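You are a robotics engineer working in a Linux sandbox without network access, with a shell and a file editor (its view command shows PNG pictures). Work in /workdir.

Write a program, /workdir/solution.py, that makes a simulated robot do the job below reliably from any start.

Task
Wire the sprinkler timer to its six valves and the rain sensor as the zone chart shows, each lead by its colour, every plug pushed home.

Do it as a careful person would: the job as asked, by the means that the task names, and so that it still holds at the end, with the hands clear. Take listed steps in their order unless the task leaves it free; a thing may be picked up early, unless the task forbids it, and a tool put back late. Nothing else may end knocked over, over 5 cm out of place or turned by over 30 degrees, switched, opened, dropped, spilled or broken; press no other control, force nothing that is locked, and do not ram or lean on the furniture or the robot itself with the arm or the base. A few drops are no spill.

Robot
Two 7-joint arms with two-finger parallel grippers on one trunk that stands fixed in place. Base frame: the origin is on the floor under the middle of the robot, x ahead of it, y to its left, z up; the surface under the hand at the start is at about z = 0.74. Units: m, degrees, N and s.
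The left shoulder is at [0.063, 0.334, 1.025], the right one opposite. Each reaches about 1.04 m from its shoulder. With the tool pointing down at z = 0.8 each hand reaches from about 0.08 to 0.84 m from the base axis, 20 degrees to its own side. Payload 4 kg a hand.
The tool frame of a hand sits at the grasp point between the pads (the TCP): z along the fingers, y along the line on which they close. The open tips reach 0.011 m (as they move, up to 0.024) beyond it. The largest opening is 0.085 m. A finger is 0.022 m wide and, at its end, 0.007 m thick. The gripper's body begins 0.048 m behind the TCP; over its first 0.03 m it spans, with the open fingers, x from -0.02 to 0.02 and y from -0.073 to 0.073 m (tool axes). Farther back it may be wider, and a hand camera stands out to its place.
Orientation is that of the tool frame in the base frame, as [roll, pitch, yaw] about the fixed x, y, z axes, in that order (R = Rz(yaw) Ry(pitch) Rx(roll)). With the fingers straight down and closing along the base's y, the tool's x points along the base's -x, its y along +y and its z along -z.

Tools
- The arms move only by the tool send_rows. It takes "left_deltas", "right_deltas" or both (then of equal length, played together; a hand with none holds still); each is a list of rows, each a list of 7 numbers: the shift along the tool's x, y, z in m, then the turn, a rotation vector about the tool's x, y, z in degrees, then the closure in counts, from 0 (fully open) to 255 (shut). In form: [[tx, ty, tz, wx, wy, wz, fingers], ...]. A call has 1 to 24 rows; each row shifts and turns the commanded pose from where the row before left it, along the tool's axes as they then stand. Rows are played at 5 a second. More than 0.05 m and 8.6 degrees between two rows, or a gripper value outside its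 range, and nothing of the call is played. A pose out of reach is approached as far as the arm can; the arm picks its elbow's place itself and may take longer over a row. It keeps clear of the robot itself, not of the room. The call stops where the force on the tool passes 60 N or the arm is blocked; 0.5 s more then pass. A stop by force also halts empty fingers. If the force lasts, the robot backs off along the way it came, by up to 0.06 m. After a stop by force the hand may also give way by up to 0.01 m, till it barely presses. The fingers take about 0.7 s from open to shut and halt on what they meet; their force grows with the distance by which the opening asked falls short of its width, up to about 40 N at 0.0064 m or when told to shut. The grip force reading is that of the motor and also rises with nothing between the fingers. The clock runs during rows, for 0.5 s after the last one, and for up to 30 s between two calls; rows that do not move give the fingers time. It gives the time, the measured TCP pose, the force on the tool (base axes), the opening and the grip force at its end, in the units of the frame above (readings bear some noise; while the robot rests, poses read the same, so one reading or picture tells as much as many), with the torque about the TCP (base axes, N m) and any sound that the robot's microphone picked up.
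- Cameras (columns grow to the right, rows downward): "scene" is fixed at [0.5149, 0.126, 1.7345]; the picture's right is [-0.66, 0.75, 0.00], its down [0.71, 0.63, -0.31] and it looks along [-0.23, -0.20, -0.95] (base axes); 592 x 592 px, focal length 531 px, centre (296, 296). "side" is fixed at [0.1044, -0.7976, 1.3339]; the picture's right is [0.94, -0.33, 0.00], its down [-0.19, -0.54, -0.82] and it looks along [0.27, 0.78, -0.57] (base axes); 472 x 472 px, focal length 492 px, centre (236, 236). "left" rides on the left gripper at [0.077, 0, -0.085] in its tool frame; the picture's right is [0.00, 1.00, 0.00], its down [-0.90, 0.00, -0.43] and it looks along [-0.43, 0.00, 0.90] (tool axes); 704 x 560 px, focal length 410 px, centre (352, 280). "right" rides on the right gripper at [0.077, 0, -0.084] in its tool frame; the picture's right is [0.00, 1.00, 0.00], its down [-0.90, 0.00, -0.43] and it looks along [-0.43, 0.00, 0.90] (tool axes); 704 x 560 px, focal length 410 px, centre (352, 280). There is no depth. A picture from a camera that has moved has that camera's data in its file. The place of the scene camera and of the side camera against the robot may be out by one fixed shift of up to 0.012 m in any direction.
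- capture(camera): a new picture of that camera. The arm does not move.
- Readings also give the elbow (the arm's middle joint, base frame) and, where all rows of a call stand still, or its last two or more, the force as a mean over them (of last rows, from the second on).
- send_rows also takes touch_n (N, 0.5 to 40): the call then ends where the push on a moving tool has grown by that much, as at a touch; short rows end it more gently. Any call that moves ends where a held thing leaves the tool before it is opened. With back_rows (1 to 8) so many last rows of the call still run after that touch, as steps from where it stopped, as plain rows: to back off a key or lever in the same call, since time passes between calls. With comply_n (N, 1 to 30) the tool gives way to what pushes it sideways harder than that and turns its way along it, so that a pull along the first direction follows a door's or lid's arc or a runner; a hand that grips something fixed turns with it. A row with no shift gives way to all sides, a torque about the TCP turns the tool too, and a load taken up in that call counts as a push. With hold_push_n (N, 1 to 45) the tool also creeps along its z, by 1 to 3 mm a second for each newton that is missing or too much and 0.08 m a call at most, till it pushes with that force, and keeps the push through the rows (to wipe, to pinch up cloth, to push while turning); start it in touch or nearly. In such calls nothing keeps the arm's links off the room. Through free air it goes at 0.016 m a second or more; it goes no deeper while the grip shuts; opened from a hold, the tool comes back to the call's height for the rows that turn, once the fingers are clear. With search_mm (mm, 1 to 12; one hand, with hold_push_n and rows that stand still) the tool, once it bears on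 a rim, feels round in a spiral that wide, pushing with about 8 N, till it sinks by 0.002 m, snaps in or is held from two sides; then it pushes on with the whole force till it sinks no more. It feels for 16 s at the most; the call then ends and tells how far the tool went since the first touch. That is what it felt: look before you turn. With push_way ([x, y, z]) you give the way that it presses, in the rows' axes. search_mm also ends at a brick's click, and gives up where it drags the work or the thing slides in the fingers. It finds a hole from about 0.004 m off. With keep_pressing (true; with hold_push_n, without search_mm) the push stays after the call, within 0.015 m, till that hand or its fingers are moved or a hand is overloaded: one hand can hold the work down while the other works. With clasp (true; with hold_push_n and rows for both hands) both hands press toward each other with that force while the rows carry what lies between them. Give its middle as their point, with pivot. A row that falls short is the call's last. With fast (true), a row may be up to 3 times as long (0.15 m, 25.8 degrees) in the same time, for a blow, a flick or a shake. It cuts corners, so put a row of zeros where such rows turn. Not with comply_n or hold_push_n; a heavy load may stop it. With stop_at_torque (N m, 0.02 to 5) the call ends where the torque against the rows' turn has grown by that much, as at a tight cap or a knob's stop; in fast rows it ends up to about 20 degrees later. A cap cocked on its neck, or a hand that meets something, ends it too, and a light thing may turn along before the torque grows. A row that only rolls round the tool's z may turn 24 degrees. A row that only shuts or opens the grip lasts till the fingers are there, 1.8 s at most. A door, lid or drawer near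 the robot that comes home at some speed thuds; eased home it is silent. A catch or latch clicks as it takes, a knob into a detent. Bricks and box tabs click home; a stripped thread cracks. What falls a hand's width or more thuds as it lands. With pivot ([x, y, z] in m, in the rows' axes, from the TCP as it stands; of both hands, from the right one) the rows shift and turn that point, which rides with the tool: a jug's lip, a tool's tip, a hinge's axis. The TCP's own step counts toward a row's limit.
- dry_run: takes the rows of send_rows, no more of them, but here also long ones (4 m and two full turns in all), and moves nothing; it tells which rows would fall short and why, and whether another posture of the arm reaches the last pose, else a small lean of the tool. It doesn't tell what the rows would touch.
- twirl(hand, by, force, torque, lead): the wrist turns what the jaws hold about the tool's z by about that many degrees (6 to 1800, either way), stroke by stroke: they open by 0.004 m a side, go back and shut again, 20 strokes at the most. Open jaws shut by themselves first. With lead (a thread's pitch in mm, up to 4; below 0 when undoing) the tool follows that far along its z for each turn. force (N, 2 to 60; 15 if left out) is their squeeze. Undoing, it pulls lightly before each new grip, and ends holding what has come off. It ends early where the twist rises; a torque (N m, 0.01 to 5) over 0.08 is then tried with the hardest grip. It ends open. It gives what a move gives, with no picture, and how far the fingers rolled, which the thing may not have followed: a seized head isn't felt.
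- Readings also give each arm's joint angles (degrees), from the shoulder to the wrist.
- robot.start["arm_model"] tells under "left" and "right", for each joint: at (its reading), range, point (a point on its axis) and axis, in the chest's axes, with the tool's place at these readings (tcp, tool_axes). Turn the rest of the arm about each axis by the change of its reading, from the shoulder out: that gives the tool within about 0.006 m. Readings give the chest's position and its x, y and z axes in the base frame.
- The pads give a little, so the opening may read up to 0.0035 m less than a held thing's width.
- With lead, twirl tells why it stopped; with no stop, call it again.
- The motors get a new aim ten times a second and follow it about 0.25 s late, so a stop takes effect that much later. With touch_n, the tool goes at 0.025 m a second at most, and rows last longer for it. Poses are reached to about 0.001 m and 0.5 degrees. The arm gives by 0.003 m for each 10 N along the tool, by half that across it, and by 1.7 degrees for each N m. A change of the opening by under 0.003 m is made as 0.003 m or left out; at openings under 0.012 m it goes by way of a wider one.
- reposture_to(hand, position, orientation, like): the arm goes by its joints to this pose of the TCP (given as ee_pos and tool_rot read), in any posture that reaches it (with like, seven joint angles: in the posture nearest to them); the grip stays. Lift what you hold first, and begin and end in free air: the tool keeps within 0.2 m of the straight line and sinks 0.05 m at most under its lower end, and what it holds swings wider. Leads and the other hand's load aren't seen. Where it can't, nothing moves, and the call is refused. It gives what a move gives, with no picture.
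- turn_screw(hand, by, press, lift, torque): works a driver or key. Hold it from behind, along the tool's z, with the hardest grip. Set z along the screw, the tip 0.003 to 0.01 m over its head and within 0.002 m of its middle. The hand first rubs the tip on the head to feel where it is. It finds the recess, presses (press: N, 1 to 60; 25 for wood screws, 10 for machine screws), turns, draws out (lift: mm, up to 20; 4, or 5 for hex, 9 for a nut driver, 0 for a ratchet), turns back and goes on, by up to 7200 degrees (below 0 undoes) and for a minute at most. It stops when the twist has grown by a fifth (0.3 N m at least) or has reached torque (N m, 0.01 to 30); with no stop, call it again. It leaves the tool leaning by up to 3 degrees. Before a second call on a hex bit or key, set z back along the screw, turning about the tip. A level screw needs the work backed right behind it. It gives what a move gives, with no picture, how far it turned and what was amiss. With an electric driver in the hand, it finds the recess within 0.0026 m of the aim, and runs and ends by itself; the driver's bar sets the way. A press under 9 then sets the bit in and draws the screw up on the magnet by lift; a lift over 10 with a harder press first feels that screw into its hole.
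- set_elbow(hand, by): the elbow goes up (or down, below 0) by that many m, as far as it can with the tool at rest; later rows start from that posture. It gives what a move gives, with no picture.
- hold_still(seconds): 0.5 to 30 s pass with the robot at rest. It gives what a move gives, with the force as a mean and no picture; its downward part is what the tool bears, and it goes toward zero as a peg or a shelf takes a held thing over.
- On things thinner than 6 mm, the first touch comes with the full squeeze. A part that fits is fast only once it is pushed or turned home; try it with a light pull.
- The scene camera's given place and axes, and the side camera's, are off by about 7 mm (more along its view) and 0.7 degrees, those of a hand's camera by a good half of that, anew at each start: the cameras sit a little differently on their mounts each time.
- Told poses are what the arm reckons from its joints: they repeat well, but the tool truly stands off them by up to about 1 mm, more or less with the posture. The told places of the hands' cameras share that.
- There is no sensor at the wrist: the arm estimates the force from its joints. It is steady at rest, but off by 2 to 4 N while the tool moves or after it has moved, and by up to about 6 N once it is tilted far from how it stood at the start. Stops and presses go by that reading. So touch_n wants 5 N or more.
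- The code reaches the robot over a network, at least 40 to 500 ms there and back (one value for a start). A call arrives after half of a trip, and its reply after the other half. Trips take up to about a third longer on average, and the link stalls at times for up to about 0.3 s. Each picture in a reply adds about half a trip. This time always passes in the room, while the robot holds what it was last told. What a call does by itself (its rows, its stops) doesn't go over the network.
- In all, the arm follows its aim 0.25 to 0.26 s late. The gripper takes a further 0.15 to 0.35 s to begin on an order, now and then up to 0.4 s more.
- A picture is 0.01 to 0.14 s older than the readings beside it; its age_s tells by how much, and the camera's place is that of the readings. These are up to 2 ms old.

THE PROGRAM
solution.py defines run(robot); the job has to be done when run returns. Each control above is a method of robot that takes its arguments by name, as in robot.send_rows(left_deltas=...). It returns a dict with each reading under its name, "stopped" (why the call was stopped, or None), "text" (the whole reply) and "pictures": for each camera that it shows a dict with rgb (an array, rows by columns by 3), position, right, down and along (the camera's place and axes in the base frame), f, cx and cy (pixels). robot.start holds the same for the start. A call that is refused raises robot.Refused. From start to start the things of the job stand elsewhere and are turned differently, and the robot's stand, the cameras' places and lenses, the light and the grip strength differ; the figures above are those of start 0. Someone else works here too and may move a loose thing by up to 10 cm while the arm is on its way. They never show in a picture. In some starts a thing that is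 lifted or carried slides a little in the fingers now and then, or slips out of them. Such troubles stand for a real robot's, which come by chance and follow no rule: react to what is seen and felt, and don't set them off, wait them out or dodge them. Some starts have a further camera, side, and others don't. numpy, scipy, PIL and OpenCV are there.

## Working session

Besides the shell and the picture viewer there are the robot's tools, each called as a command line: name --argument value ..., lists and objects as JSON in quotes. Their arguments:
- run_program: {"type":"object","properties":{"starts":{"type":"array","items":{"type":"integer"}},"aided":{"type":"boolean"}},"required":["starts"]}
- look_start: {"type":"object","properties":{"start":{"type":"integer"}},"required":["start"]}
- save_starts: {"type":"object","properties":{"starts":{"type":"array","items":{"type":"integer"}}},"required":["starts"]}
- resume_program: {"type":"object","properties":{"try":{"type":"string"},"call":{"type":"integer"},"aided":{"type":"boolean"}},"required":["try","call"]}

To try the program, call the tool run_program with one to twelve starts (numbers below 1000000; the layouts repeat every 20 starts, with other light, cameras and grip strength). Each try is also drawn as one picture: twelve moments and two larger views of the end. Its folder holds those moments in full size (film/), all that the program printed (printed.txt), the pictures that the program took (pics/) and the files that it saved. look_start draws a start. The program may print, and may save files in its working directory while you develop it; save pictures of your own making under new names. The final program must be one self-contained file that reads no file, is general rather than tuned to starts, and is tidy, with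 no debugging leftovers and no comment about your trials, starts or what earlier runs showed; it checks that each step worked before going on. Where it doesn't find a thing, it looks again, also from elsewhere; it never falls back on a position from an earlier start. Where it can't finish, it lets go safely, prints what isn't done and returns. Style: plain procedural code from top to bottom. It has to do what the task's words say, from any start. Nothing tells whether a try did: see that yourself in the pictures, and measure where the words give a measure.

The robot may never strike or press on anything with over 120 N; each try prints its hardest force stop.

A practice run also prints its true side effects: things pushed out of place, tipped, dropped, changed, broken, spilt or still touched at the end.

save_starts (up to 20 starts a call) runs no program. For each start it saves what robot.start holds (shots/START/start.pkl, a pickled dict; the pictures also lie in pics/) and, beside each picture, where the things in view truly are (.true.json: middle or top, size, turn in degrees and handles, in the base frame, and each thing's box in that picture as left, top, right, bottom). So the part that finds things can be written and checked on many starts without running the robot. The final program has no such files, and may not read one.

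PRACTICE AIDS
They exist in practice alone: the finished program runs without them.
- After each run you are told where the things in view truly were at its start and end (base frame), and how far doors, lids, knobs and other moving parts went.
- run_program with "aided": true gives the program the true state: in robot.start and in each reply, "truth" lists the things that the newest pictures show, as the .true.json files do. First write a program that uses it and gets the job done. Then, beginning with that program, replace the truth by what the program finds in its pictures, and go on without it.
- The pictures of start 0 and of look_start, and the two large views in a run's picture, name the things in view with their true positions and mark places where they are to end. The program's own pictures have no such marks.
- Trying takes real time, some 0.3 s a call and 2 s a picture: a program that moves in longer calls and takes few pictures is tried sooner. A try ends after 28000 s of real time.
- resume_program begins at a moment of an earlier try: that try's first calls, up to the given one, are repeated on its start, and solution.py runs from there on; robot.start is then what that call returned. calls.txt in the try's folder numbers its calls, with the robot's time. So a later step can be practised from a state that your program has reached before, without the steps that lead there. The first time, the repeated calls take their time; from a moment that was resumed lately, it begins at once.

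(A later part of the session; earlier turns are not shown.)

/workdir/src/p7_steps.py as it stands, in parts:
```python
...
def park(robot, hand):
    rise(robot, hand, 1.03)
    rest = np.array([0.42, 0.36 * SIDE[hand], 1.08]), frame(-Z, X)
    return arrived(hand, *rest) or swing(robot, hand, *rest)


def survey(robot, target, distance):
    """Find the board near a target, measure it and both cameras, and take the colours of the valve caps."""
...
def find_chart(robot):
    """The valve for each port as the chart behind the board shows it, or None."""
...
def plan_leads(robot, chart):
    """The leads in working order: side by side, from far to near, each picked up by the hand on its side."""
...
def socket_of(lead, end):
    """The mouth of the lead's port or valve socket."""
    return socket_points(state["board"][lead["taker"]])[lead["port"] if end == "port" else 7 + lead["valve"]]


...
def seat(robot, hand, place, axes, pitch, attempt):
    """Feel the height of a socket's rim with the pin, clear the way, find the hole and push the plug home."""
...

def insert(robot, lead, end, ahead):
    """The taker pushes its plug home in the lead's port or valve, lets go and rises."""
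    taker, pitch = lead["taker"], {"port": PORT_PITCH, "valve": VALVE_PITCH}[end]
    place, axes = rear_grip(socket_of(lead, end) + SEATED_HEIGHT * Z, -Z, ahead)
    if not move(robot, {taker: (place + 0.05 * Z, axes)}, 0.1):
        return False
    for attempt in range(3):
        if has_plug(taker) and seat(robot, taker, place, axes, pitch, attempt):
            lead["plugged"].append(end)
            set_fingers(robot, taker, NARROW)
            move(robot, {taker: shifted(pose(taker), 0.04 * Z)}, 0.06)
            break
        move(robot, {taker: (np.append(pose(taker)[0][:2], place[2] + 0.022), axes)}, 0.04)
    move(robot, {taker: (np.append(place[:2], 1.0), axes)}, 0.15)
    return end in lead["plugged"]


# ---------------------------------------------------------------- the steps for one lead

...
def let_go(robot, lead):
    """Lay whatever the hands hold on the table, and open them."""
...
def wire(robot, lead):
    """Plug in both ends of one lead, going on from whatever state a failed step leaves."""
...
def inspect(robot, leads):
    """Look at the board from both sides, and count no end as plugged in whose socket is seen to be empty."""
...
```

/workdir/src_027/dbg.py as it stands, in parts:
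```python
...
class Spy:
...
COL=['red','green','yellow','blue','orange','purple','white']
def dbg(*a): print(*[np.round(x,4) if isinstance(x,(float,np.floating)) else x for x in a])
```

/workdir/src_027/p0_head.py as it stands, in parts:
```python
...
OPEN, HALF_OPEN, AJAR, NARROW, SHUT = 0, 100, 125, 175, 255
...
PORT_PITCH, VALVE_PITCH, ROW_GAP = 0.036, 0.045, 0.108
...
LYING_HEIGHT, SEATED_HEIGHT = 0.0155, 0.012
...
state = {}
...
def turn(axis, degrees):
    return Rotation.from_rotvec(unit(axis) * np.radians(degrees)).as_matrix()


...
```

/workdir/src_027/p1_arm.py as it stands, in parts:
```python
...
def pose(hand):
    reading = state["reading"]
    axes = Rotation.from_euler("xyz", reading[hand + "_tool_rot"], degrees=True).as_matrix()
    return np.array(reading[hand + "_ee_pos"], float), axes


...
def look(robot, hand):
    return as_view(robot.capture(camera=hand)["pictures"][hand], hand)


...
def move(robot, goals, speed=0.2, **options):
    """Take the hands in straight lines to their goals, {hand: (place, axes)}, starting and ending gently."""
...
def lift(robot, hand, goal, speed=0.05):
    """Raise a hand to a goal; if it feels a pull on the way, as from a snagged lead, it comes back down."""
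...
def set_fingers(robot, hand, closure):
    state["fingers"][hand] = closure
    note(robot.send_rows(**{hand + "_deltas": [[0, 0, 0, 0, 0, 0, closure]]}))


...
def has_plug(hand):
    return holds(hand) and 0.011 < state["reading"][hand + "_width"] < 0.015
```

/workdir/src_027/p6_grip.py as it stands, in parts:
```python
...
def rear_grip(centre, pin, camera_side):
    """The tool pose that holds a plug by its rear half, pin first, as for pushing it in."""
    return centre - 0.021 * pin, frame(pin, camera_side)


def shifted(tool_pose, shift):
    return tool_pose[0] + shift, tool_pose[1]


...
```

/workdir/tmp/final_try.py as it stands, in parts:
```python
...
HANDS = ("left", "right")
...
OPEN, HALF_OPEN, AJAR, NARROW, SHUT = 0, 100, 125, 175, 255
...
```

```bash
cd /workdir; grep -v '^ *$' runs/029_start7/printed.txt | cut -c1-200; tail -22 runs/029_start7/calls.txt; ls runs/029_start7/pics | tail -20
```

```text
   REFUSED reposture_to it found no way there; nothing moved {'hand': 'left', 'position': array([0.4 , 0.16, 0.93]), 'like': array([ -2.2 ,  33.06,   0.  , 101.92, -37.67,  76.17, -38.14]), 'orientati
   REFUSED reposture_to it found no way there; nothing moved {'hand': 'left', 'position': array([0.4 , 0.16, 0.93]), 'like': array([-18.8 ,  35.92, -25.  , 101.24, -26.86,  69.12, -49.53]), 'orientati
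   REFUSED reposture_to it found no way there; nothing moved {'hand': 'left', 'position': array([0.4 , 0.16, 0.93]), 'like': array([ 14.63,  34.39,  25.  , 102.61, -46.15,  84.64, -28.53]), 'orientati
   REFUSED reposture_to it found no way there; nothing moved {'hand': 'left', 'position': array([0.4 , 0.16, 0.93]), 'like': array([-33.15,  43.9 , -50.  , 100.74, -10.96,  63.78, -65.92]), 'orientati
   REFUSED reposture_to it found no way there; nothing moved {'hand': 'left', 'position': array([0.4 , 0.16, 0.93]), 'like': array([ 29.76,  40.62,  50.  , 103.22, -53.99,  96.39, -18.86]), 'orientati
   REFUSED reposture_to it found no way there; nothing moved {'hand': 'left', 'position': array([0.4 , 0.16, 0.93]), 'like': array([ -5.62,  31.17,   0.  , 108.09, -42.04,  72.28, -26.3 ]), 'orientati
   REFUSED reposture_to it found no way there; nothing moved {'hand': 'left', 'position': array([0.4 , 0.16, 0.93]), 'like': array([-22.9 ,  34.01, -25.  , 107.41, -31.92,  64.49, -37.25]), 'orientati
   REFUSED reposture_to it found no way there; nothing moved {'hand': 'left', 'position': array([0.4 , 0.16, 0.93]), 'like': array([ 11.85,  32.47,  25.  , 108.78, -49.7 ,  81.31, -17.37]), 'orientati
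   REFUSED reposture_to it found no way there; nothing moved {'hand': 'left', 'position': array([0.4 , 0.16, 0.93]), 'like': array([-37.91,  42.05, -50.  , 106.86, -15.9 ,  57.79, -53.97]), 'orientati
   REFUSED reposture_to it found no way there; nothing moved {'hand': 'left', 'position': array([0.4 , 0.16, 0.93]), 'like': array([ 27.62,  38.68,  50.  , 109.37, -56.6 ,  93.47,  -8.4 ]), 'orientati
  #1 1709.2 repo l [0.4099, 0.1524, 0.9355] [-169, 43, 68] F [2.2, -2.4, -0.6] w 0.0268 q [1, 36, 0, 96, -34, 81, -49] 
  #3 capture left
   REFUSED reposture_to it found no way there; nothing moved {'hand': 'left', 'position': array([0.35, 0.17, 0.93]), 'like': array([-13.53,  16.98,   0.  , 136.92, -64.66,  53.23, -33.24]), 'orientati
   REFUSED reposture_to it found no way there; nothing moved {'hand': 'left', 'position': array([0.35, 0.17, 0.93]), 'like': array([-33.86,  19.16, -25.  , 136.24, -60.86,  45.49, -38.4 ]), 'orientati
   REFUSED reposture_to it found no way there; nothing moved {'hand': 'left', 'position': array([0.35, 0.17, 0.93]), 'like': array([  6.8 ,  17.59,  25.  , 137.6 , -66.81,  60.71, -29.27]), 'orientati
   REFUSED reposture_to it found no way there; nothing moved {'hand': 'left', 'position': array([0.35, 0.17, 0.93]), 'like': array([-52.37,  25.53, -50.  , 135.7 , -52.16,  35.19, -48.55]), 'orientati
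   REFUSED reposture_to it found no way there; nothing moved {'hand': 'left', 'position': array([0.35, 0.17, 0.93]), 'like': array([ 25.65,  21.62,  50.  , 138.18, -68.23,  70.29, -25.01]), 'orientati
   REFUSED reposture_to it found no way there; nothing moved {'hand': 'left', 'position': array([0.36, 0.16, 0.94]), 'like': array([ -7.26,  14.91,   0.  , 130.25, -54.68,  53.08, -53.68]), 'orientati
   REFUSED reposture_to it found no way there; nothing moved {'hand': 'left', 'position': array([0.36, 0.16, 0.94]), 'like': array([-27.82,  16.85, -25.  , 129.65, -49.61,  46.93, -59.79]), 'orientati
   REFUSED reposture_to it found no way there; nothing moved {'hand': 'left', 'position': array([0.36, 0.16, 0.94]), 'like': array([ 13.39,  15.37,  25.  , 130.93, -58.16,  59.19, -48.84]), 'orientati
   REFUSED reposture_to it found no way there; nothing moved {'hand': 'left', 'position': array([0.36, 0.16, 0.94]), 'like': array([-46.66,  22.75, -50.  , 129.03, -39.07,  39.08, -71.28]), 'orientati
   REFUSED reposture_to it found no way there; nothing moved {'hand': 'left', 'position': array([0.36, 0.16, 0.94]), 'like': array([ 32.66,  18.94,  50.  , 131.5 , -61.17,  67.27, -43.66]), 'orientati
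   REFUSED reposture_to it found no way there; nothing moved {'hand': 'left', 'position': array([0.37, 0.16, 0.95]), 'like': array([ -1.69,  15.28,   0.  , 122.99, -45.01,  55.42, -71.85]), 'orientati
   REFUSED reposture_to it found no way there; nothing moved {'hand': 'left', 'position': array([0.37, 0.16, 0.95]), 'like': array([-22.01,  17.3 , -25.  , 122.32, -38.52,  50.16, -79.14]), 'orientati
   REFUSED reposture_to it found no way there; nothing moved {'hand': 'left', 'position': array([0.37, 0.16, 0.95]), 'like': array([ 18.74,  15.76,  25.  , 123.68, -49.73,  60.89, -65.97]), 'orientati
   REFUSED reposture_to it found no way there; nothing moved {'hand': 'left', 'position': array([0.37, 0.16, 0.95]), 'like': array([-40.44,  23.09, -50.  , 121.77, -26.78,  44.09, -91.69]), 'orientati
   REFUSED reposture_to it found no way there; nothing moved {'hand': 'left', 'position': array([0.37, 0.16, 0.95]), 'like': array([ 37.78,  19.39,  50.  , 124.25, -54.22,  68.36, -59.63]), 'orientati
   REFUSED reposture_to it found no way there; nothing moved {'hand': 'left', 'position': array([0.38, 0.15, 0.95]), 'like': array([  3.09,  17.49,   0.  , 115.33, -36.8 ,  59.89, -87.11]), 'orientati
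   REFUSED reposture_to it found no way there; nothing moved {'hand': 'left', 'position': array([0.38, 0.15, 0.95]), 'like': array([-16.48,  19.63, -25.  , 114.65, -29.03,  55.19, -95.6 ]), 'orientati
   REFUSED reposture_to it found no way there; nothing moved {'hand': 'left', 'position': array([0.38, 0.15, 0.95]), 'like': array([ 22.83,  18.09,  25.  , 116.02, -42.79,  65.15, -80.08]), 'orientati
   REFUSED reposture_to it found no way there; nothing moved {'hand': 'left', 'position': array([0.38, 0.15, 0.95]), 'like': array([ -34.07,   25.67,  -50.  ,  114.17,  -16.35,   50.52, -108.98]), 'or
   REFUSED reposture_to it found no way there; nothing moved {'hand': 'left', 'position': array([0.38, 0.15, 0.95]), 'like': array([ 41.09,  22.12,  50.  , 116.59, -48.71,  72.57, -72.45]), 'orientati
   REFUSED reposture_to it found no way there; nothing moved {'hand': 'left', 'position': array([0.38, 0.14, 0.95]), 'like': array([  7.09,  21.05,   0.  , 107.34, -30.39,  65.91, -99.52]), 'orientati
   REFUSED reposture_to it found no way there; nothing moved {'hand': 'left', 'position': array([0.38, 0.14, 0.95]), 'like': array([ -11.4 ,   23.34,  -25.  ,  106.7 ,  -21.57,   61.78, -109.1 ]), 'or
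   REFUSED reposture_to it found no way there; nothing moved {'hand': 'left', 'position': array([0.38, 0.14, 0.95]), 'like': array([ 25.8 ,  21.83,  25.  , 108.03, -37.62,  71.13, -91.29]), 'orientati
   REFUSED reposture_to it found no way there; nothing moved {'hand': 'left', 'position': array([0.38, 0.14, 0.95]), 'like': array([ -27.72,   29.86,  -50.  ,  106.12,   -7.9 ,   58.31, -123.27]), 'or
   REFUSED reposture_to it found no way there; nothing moved {'hand': 'left', 'position': array([0.38, 0.14, 0.95]), 'like': array([ 42.92,  26.41,  50.  , 108.6 , -44.9 ,  78.77, -82.43]), 'orientati
   REFUSED reposture_to it found no way there; nothing moved {'hand': 'left', 'position': array([0.32, 0.12, 0.95]), 'like': array([ 48.84,  -5.54,   0.  , 142.67,  39.89,  16.62, 125.74]), 'orientati
   REFUSED reposture_to it found no way there; nothing moved {'hand': 'left', 'position': array([0.32, 0.12, 0.95]), 'like': array([ 21.06,  -5.44, -25.  , 142.01,  29.79,  14.59, 136.79]), 'orientati
   REFUSED reposture_to it found no way there; nothing moved {'hand': 'left', 'position': array([0.32, 0.12, 0.95]), 'like': array([ -8.59,  -7.44, -50.  , 141.5 ,   8.45,  12.71, 159.93]), 'orientati
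   REFUSED reposture_to it found no way there; nothing moved {'hand': 'left', 'position': array([0.32, 0.12, 0.96]), 'like': array([ 46.49,  -2.19,   0.  , 132.99,  18.23,  27.95, 149.77]), 'orientati
   REFUSED reposture_to it found no way there; nothing moved {'hand': 'left', 'position': array([0.32, 0.12, 0.96]), 'like': array([ 20.51,  -1.69, -25.  , 132.3 ,  16.04,  27.77, 152.34]), 'orientati
   REFUSED reposture_to it found no way there; nothing moved {'hand': 'left', 'position': array([0.32, 0.12, 0.96]), 'like': array([ 72.47,  -3.18,  25.  , 133.65,  21.36,  28.68, 146.59]), 'orientati
   REFUSED reposture_to it found no way there; nothing moved {'hand': 'left', 'position': array([0.32, 0.12, 0.96]), 'like': array([ -5.77,  -1.58, -50.  , 131.77,  14.1 ,  27.42, 155.05]), 'orientati
   REFUSED reposture_to it found no way there; nothing moved {'hand': 'left', 'position': array([0.32, 0.12, 0.96]), 'like': array([ 99.29,  -5.4 ,  50.  , 134.21,  27.55,  29.98, 140.48]), 'orientati
   REFUSED reposture_to it found no way there; nothing moved {'hand': 'left', 'position': array([0.33, 0.11, 0.96]), 'like': array([ 44.91,   2.76,   0.  , 123.39,  10.9 ,  39.85, 158.73]), 'orientati
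   REFUSED reposture_to it found no way there; nothing moved {'hand': 'left', 'position': array([0.33, 0.11, 0.96]), 'like': array([ 21.1 ,   3.79, -25.  , 122.71,  13.69,  40.23, 155.9 ]), 'orientati
   REFUSED reposture_to it found no way there; nothing moved {'hand': 'left', 'position': array([0.33, 0.11, 0.96]), 'like': array([ 68.84,   2.28,  25.  , 124.07,   9.07,  39.6 , 160.91]), 'orientati
   REFUSED reposture_to it found no way there; nothing moved {'hand': 'left', 'position': array([0.33, 0.11, 0.96]), 'like': array([ -1.81,   6.09, -50.  , 122.17,  18.81,  41.13, 150.87]), 'orientati
   REFUSED reposture_to it found no way there; nothing moved {'hand': 'left', 'position': array([0.33, 0.11, 0.96]), 'like': array([ 92.51,   2.29,  50.  , 124.64,   7.38,  39.37, 163.3 ]), 'orientati
   REFUSED reposture_to it found no way there; nothing moved {'hand': 'left', 'position': array([0.34, 0.1 , 0.97]), 'like': array([ 43.81,   8.69,   0.  , 113.82,   7.64,  51.07, 163.26]), 'orientati
   REFUSED reposture_to it found no way there; nothing moved {'hand': 'left', 'position': array([0.34, 0.1 , 0.97]), 'like': array([ 22.2 ,  10.22, -25.  , 113.14,  13.44,  51.94, 157.14]), 'orientati
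   REFUSED reposture_to it found no way there; nothing moved {'hand': 'left', 'position': array([0.34, 0.1 , 0.97]), 'like': array([ 65.58,   8.69,  25.  , 114.53,   2.42,  50.58, 169.07]), 'orientati
   REFUSED reposture_to it found no way there; nothing moved {'hand': 'left', 'position': array([0.34, 0.1 , 0.97]), 'like': array([  2.27,  14.31, -50.  , 112.59,  21.93,  54.09, 148.38]), 'orientati
  #4 capture right
  #5 1717.0 send r [0.3658, 0.0948, 0.8931] [-180, -1, 6] F [-0.7, -0.4, -2.3] w 0.0268 q [45, 38, -15, 84, 11, 59, -56] 
up True
   REFUSED reposture_to it found no way there; nothing moved {'hand': 'left', 'position': array([0.4 , 0.16, 0.93]), 'like': array([ -2.2 ,  33.06,   0.  , 101.92, -37.67,  76.17, -38.14]), 'orientati
   REFUSED reposture_to it found no way there; nothing moved {'hand': 'left', 'position': array([0.4 , 0.16, 0.93]), 'like': array([-18.8 ,  35.92, -25.  , 101.24, -26.86,  69.12, -49.53]), 'orientati
   REFUSED reposture_to it found no way there; nothing moved {'hand': 'left', 'position': array([0.4 , 0.16, 0.93]), 'like': array([ 14.63,  34.39,  25.  , 102.61, -46.15,  84.64, -28.53]), 'orientati
   REFUSED reposture_to it found no way there; nothing moved {'hand': 'left', 'position': array([0.4 , 0.16, 0.93]), 'like': array([-33.15,  43.9 , -50.  , 100.74, -10.96,  63.78, -65.92]), 'orientati
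   REFUSED reposture_to it found no way there; nothing moved {'hand': 'left', 'position': array([0.4 , 0.16, 0.93]), 'like': array([ 29.76,  40.62,  50.  , 103.22, -53.99,  96.39, -18.86]), 'orientati
  #6 1719.3 repo l [0.3968, 0.1635, 0.9326] [169, 45, 52] F [3.0, -1.0, -2.7] w 0.0268 q [-6, 31, 0, 108, -42, 72, -27] 
  #8 capture left
   REFUSED reposture_to it found no way there; nothing moved {'hand': 'left', 'position': array([0.35, 0.17, 0.93]), 'like': array([-13.53,  16.98,   0.  , 136.92, -64.66,  53.23, -33.24]), 'orientati
   REFUSED reposture_to it found no way there; nothing moved {'hand': 'left', 'position': array([0.35, 0.17, 0.93]), 'like': array([-33.86,  19.16, -25.  , 136.24, -60.86,  45.49, -38.4 ]), 'orientati
   REFUSED reposture_to it found no way there; nothing moved {'hand': 'left', 'position': array([0.35, 0.17, 0.93]), 'like': array([  6.8 ,  17.59,  25.  , 137.6 , -66.81,  60.71, -29.27]), 'orientati
   REFUSED reposture_to it found no way there; nothing moved {'hand': 'left', 'position': array([0.35, 0.17, 0.93]), 'like': array([-52.37,  25.53, -50.  , 135.7 , -52.16,  35.19, -48.55]), 'orientati
   REFUSED reposture_to it found no way there; nothing moved {'hand': 'left', 'position': array([0.35, 0.17, 0.93]), 'like': array([ 25.65,  21.62,  50.  , 138.18, -68.23,  70.29, -25.01]), 'orientati
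   REFUSED reposture_to it found no way there; nothing moved {'hand': 'left', 'position': array([0.36, 0.16, 0.94]), 'like': array([ -7.26,  14.91,   0.  , 130.25, -54.68,  53.08, -53.68]), 'orientati
   REFUSED reposture_to it found no way there; nothing moved {'hand': 'left', 'position': array([0.36, 0.16, 0.94]), 'like': array([-27.82,  16.85, -25.  , 129.65, -49.61,  46.93, -59.79]), 'orientati
   REFUSED reposture_to it found no way there; nothing moved {'hand': 'left', 'position': array([0.36, 0.16, 0.94]), 'like': array([ 13.39,  15.37,  25.  , 130.93, -58.16,  59.19, -48.84]), 'orientati
   REFUSED reposture_to it found no way there; nothing moved {'hand': 'left', 'position': array([0.36, 0.16, 0.94]), 'like': array([-46.66,  22.75, -50.  , 129.03, -39.07,  39.08, -71.28]), 'orientati
   REFUSED reposture_to it found no way there; nothing moved {'hand': 'left', 'position': array([0.36, 0.16, 0.94]), 'like': array([ 32.66,  18.94,  50.  , 131.5 , -61.17,  67.27, -43.66]), 'orientati
   REFUSED reposture_to it found no way there; nothing moved {'hand': 'left', 'position': array([0.37, 0.16, 0.95]), 'like': array([ -1.69,  15.28,   0.  , 122.99, -45.01,  55.42, -71.85]), 'orientati
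   REFUSED reposture_to it found no way there; nothing moved {'hand': 'left', 'position': array([0.37, 0.16, 0.95]), 'like': array([-22.01,  17.3 , -25.  , 122.32, -38.52,  50.16, -79.14]), 'orientati
   REFUSED reposture_to it found no way there; nothing moved {'hand': 'left', 'position': array([0.37, 0.16, 0.95]), 'like': array([ 18.74,  15.76,  25.  , 123.68, -49.73,  60.89, -65.97]), 'orientati
   REFUSED reposture_to it found no way there; nothing moved {'hand': 'left', 'position': array([0.37, 0.16, 0.95]), 'like': array([-40.44,  23.09, -50.  , 121.77, -26.78,  44.09, -91.69]), 'orientati
   REFUSED reposture_to it found no way there; nothing moved {'hand': 'left', 'position': array([0.37, 0.16, 0.95]), 'like': array([ 37.78,  19.39,  50.  , 124.25, -54.22,  68.36, -59.63]), 'orientati
   REFUSED reposture_to it found no way there; nothing moved {'hand': 'left', 'position': array([0.38, 0.15, 0.95]), 'like': array([  3.09,  17.49,   0.  , 115.33, -36.8 ,  59.89, -87.11]), 'orientati
   REFUSED reposture_to it found no way there; nothing moved {'hand': 'left', 'position': array([0.38, 0.15, 0.95]), 'like': array([-16.48,  19.63, -25.  , 114.65, -29.03,  55.19, -95.6 ]), 'orientati
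   REFUSED reposture_to it found no way there; nothing moved {'hand': 'left', 'position': array([0.38, 0.15, 0.95]), 'like': array([ 22.83,  18.09,  25.  , 116.02, -42.79,  65.15, -80.08]), 'orientati
   REFUSED reposture_to it found no way there; nothing moved {'hand': 'left', 'position': array([0.38, 0.15, 0.95]), 'like': array([ -34.07,   25.67,  -50.  ,  114.17,  -16.35,   50.52, -108.98]), 'or
   REFUSED reposture_to it found no way there; nothing moved {'hand': 'left', 'position': array([0.38, 0.15, 0.95]), 'like': array([ 41.09,  22.12,  50.  , 116.59, -48.71,  72.57, -72.45]), 'orientati
   REFUSED reposture_to it found no way there; nothing moved {'hand': 'left', 'position': array([0.38, 0.14, 0.95]), 'like': array([  7.09,  21.05,   0.  , 107.34, -30.39,  65.91, -99.52]), 'orientati
   REFUSED reposture_to it found no way there; nothing moved {'hand': 'left', 'position': array([0.38, 0.14, 0.95]), 'like': array([ -11.4 ,   23.34,  -25.  ,  106.7 ,  -21.57,   61.78, -109.1 ]), 'or
   REFUSED reposture_to it found no way there; nothing moved {'hand': 'left', 'position': array([0.38, 0.14, 0.95]), 'like': array([ 25.8 ,  21.83,  25.  , 108.03, -37.62,  71.13, -91.29]), 'orientati
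   REFUSED reposture_to it found no way there; nothing moved {'hand': 'left', 'position': array([0.38, 0.14, 0.95]), 'like': array([ -27.72,   29.86,  -50.  ,  106.12,   -7.9 ,   58.31, -123.27]), 'or
   REFUSED reposture_to it found no way there; nothing moved {'hand': 'left', 'position': array([0.38, 0.14, 0.95]), 'like': array([ 42.92,  26.41,  50.  , 108.6 , -44.9 ,  78.77, -82.43]), 'orientati
  #9 1732.1 repo l [0.3155, 0.1226, 0.9494] [179, 31, 149] F [1.3, -1.1, 0.7] w 0.0268 q [48, -6, 0, 143, 39, 17, 127] 
  #11 capture left
  #12 capture right
783 1697.4 s send_rows
784 1698.2 s send_rows
785 1699.0 s send_rows
786 1699.8 s send_rows
787 1700.6 s send_rows
788 1701.4 s send_rows
789 1702.2 s send_rows
790 1703.0 s send_rows
791 1704.4 s send_rows
792 1705.5 s hold_still
793 1709.2 s reposture_to
794 1710.3 s hold_still
795 1710.4 s capture
796 1714.5 s capture
797 1717.0 s send_rows
798 1719.3 s reposture_to
799 1720.4 s hold_still
800 1720.5 s capture
801 1732.1 s reposture_to
802 1733.2 s hold_still
803 1733.2 s capture
804 1733.4 s capture
867_left.json
867_left.png
910_right.json
910_right.png
919_left.json
919_left.png
947_left.json
947_left.png
948_right.json
948_right.png
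```

View /workdir/runs/029_start7/film.png

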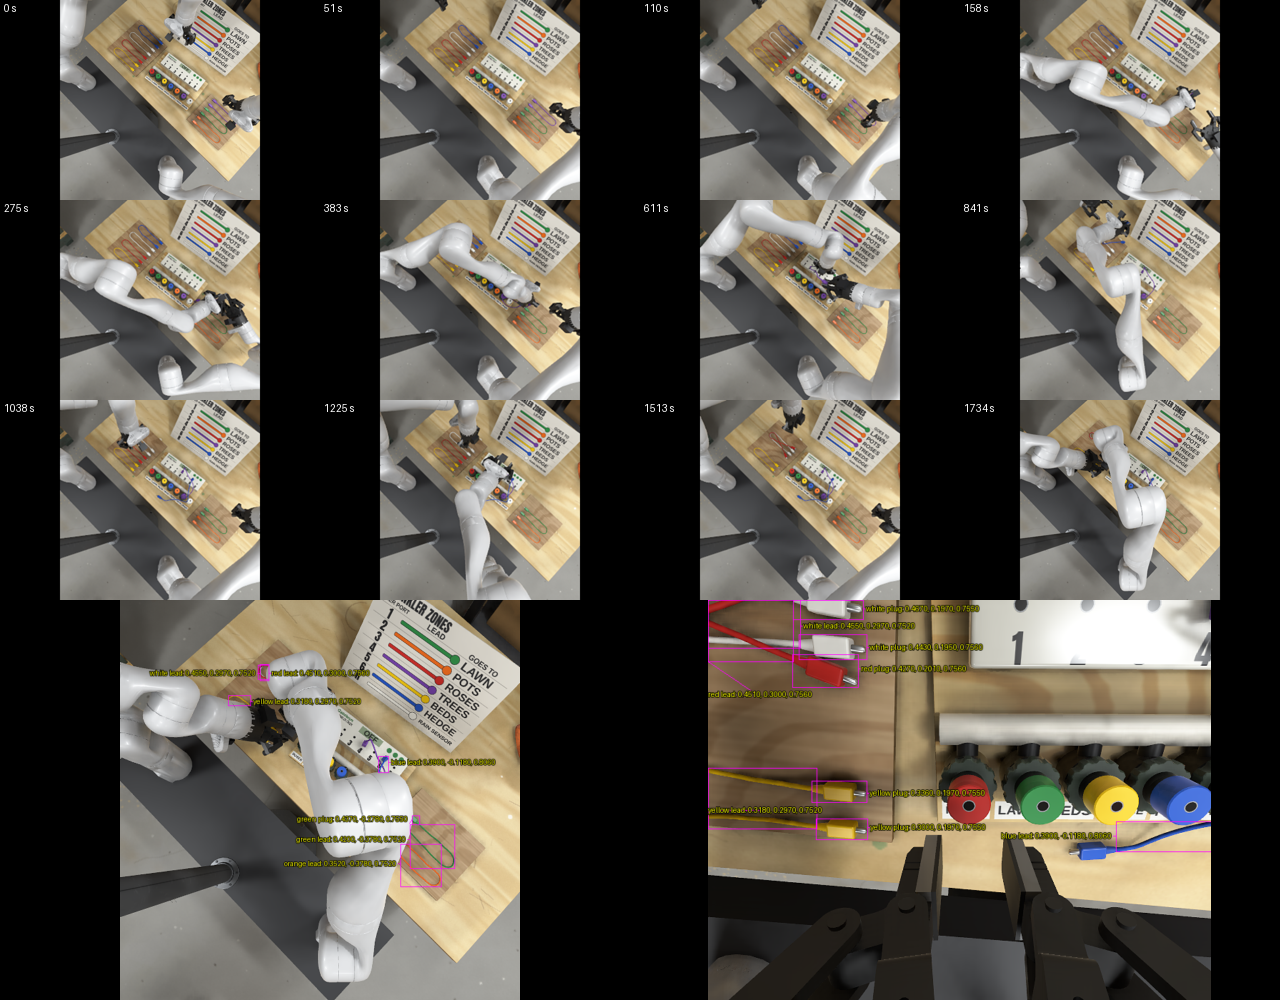

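```bash
cd /workdir && python - <<'E'
p='src/p7_steps.py'; s=open(p).read()
old=s[s.index('def insert(robot'):s.index('# ---------------------------------------------------------------- the steps for one lead')]
new='''def withdraw(robot, hand):
    """Let go of a seated plug and rise; if a lead has caught on the hand, come down and try other ways out."""
    set_fingers(robot, hand, NARROW)
    move(robot, {hand: shifted(pose(hand), 0.02 * Z)}, 0.06)
    place, axes = low = pose(hand)
    top = np.append(place[:2], 1.0), axes
    if lift(robot, hand, top):
        return True
    for closure in (HALF_OPEN, NARROW):
        for way, twist in ((-X, 0), (X, 0), (-Y, 0), (Y, 0), (-X, 45), (X, -45), (-X, -45), (X, 45)):
            dbg("SNAG", closure, way, twist, look(robot, hand) and "")
            set_fingers(robot, hand, closure)
            aside = place + 0.035 * axes @ way, turn(Z, twist) @ axes
            if all(lift(robot, hand, goal) for goal in (aside, shifted(aside, 0.07 * Z), top)):
                dbg("FREED")
                return True
            move(robot, {hand: low}, 0.05)
    return False


def insert(robot, lead, end, ahead):
    """The taker pushes its plug home in the lead's port or valve, lets go and rises."""
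    taker, pitch = lead["taker"], {"port": PORT_PITCH, "valve": VALVE_PITCH}[end]
    place, axes = rear_grip(socket_of(lead, end) + SEATED_HEIGHT * Z, -Z, ahead)
    if not move(robot, {taker: (place + 0.05 * Z, axes)}, 0.1):
        return False
    for attempt in range(3):
        if has_plug(taker) and seat(robot, taker, place, axes, pitch, attempt):
            lead["plugged"].append(end)
            state["caught"] = not withdraw(robot, taker)
            return True
        move(robot, {taker: (np.append(pose(taker)[0][:2], place[2] + 0.022), axes)}, 0.04)
    move(robot, {taker: (np.append(place[:2], 1.0), axes)}, 0.15)
    return False


'''
s=s.replace(old,new); open(p,'w').write(s)
E
sed -n '/^def wire/,$p' src/p7_steps.py
```

```text
def wire(robot, lead):
    """Plug in both ends of one lead, going on from whatever state a failed step leaves."""
    step, outcomes = None, []
    while len(lead["plugged"]) < 2 and len(outcomes) < 30 and sum(not worked for _, worked in outcomes) < 8:
        step = pick if outcomes[-2:] == [(step, False)] * 2 else next_step(lead, step)
        dbg("--", step.__name__)
        outcomes.append((step, bool(step(robot, lead))))
        if not outcomes[-1][1]: dbg("FAILED", step.__name__)  # dbg
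    let_go(robot, lead)


# ---------------------------------------------------------------- the job

def inspect(robot, leads):
    """Look at the board from both sides, and count no end as plugged in whose socket is seen to be empty."""
    park(robot, "right")
    for azimuth in (0, 180):
        view = look_at(robot, "left", state["board"]["left"][:3] + 0.08 * Z, 0.38, azimuth, 25)
        if view and follow_board(view):
            for lead in leads:
                lead["plugged"] = [end for end in lead["plugged"]
                                   if find_hole(view, socket_of(lead, end), 0.002) is None]


def run(robot):
    robot = Spy(robot)  # dbg
    state.update(start=robot.start, reading=robot.start, fingers={hand: OPEN for hand in HANDS})
    chart = None
    for x, y, distance in ((0.43, 0, 0.31), (0.45, 0.15, 0.34), (0.45, -0.15, 0.29), (0.55, 0, 0.32)):
        chart = chart or survey(robot, np.array([x, y, 0.8]), distance) and find_chart(robot)
    if chart:
        leads = state["leads"] = plan_leads(robot, chart)
        for lead in leads:
            state["colour"] = COL[lead["valve"]]  # dbg
            dbg("==== LEAD", state["colour"])
            wire(robot, lead)
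        state["colour"] = None  # dbg
        inspect(robot, leads)
        for lead in leads:
            for end in sorted({"port", "valve"} - set(lead["plugged"])):
                print(f"Not done: the lead for port {lead['port'] + 1} is not plugged in at its {end}.")
    else:
        print("Not done: the timer and its zone chart could not be made out, so no lead is wired.")
    for hand in HANDS:
        park(robot, hand)
    dbg((" " * 100 + "\n") * 40)
```

```bash
cd /workdir && python - <<'E'
p='src/p7_steps.py'; s=open(p).read()
s=s.replace('''        if not outcomes[-1][1]: dbg("FAILED", step.__name__)  # dbg
    let_go(robot, lead)
''','''        if not outcomes[-1][1]: dbg("FAILED", step.__name__)  # dbg
        if state["caught"]:
            return
    let_go(robot, lead)
''')
old=s[s.index('def run(robot):'):]
new='''def run(robot):
    robot = Spy(robot)  # dbg
    state.update(start=robot.start, reading=robot.start, fingers={hand: OPEN for hand in HANDS}, caught=False)
    chart = None
    for x, y, distance in ((0.43, 0, 0.31), (0.45, 0.15, 0.34), (0.45, -0.15, 0.29), (0.55, 0, 0.32)):
        chart = chart or survey(robot, np.array([x, y, 0.8]), distance) and find_chart(robot)
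    if not chart:
        print("Not done: the timer and its zone chart could not be made out, so no lead is wired.")
    leads = state["leads"] = plan_leads(robot, chart) if chart else []
    for lead in leads:
        if not state["caught"]:
            state["colour"] = COL[lead["valve"]]  # dbg
            dbg("==== LEAD", state["colour"])
            wire(robot, lead)
    state["colour"] = None  # dbg
    if state["caught"]:
        print("Not done: a hand is caught in a lead and stays where it is, so as not to drag the board.")
        for hand in HANDS:
            set_fingers(robot, hand, NARROW)
    else:
        if leads:
            inspect(robot, leads)
        for hand in HANDS:
            park(robot, hand)
    for lead in leads:
        for end in sorted({"port", "valve"} - set(lead["plugged"])):
            print(f"Not done: the lead for port {lead['port'] + 1} is not plugged in at its {end}.")
    dbg((" " * 100 + "\\n") * 40)
'''
s=s.replace(old,new); open(p,'w').write(s)
E
cat > src/t_tw.py <<'E'

import os
TW = {'by': 0, 'roll': 0}
_seat = seat
def seat(robot, hand, place, axes, pitch, attempt):
    if pitch == VALVE_PITCH and TW['roll'] and attempt == 0:
        p, a = pose(hand)
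        move(robot, {hand: (p + 0.04 * Z, a)}, 0.1)
        for f in (0.5, 1, 0.5, 0, -0.5, 0):
            move(robot, {hand: (p + 0.04 * Z, turn(Z, f * TW['roll']) @ a)}, 0.1)
        print('INJECT roll', TW['roll'])
        move(robot, {hand: (p, a)}, 0.1)
    ok = _seat(robot, hand, place, axes, pitch, attempt)
    if ok and pitch == PORT_PITCH and TW['by']:
        p, a = pose(hand); s = np.sign(TW['by'])
        print('INJECT twist', TW['by'])
        for k in range(abs(TW['by']) // 90):
            set_fingers(robot, hand, NARROW)
            move(robot, {hand: (p, turn(Z, -45 * s) @ a)}, 0.1) if k else None
            if k: 
                set_fingers(robot, hand, SHUT)
                move(robot, {hand: (p, turn(Z, 45 * s) @ a)}, 0.1)
            else:
                set_fingers(robot, hand, SHUT)
                move(robot, {hand: (p, turn(Z, 45 * s) @ a)}, 0.1)
        set_fingers(robot, hand, NARROW)
        move(robot, {hand: (p, a)}, 0.1)
    return ok
def run(robot):
    k = 0
    while True:
        try: os.mkdir(f'/workdir/tmp/cnt/{k}'); break
        except FileExistsError: k += 1
    robot = Spy(robot)
    state.update(start=robot.start, reading=robot.start, fingers={hand: OPEN for hand in HANDS}, caught=False)
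    chart = survey(robot, np.array([0.43, 0, 0.8]), 0.31) and find_chart(robot)
    leads = state["leads"] = plan_leads(robot, chart)
    for j, lead in enumerate([leads[i] for i in (0, 3, 5)]):
        TW['by'], TW['roll'] = [(450, 0), (-450, 0), (810, 0), (-810, 0), (450, 120), (-450, -120)][(k + 2 * j + j // 2) % 6]
        state["colour"] = COL[lead["valve"]]
        dbg("==== LEAD", state["colour"], f"{TW['by']}/{TW['roll']}")
        wire(robot, lead)
        dbg('RESULT', 'T', state['colour'], lead['plugged'])
        if state['caught']: print('CAUGHT'); break
    else:
        for hand in HANDS: park(robot, hand)
    dbg((" " * 100 + "\n") * 40)
E
python final.py tmp/final_try.py; rm -rf tmp/cnt; mkdir tmp/cnt; ./mk.sh src/t_tw.py
```

```text
1116 lines
```

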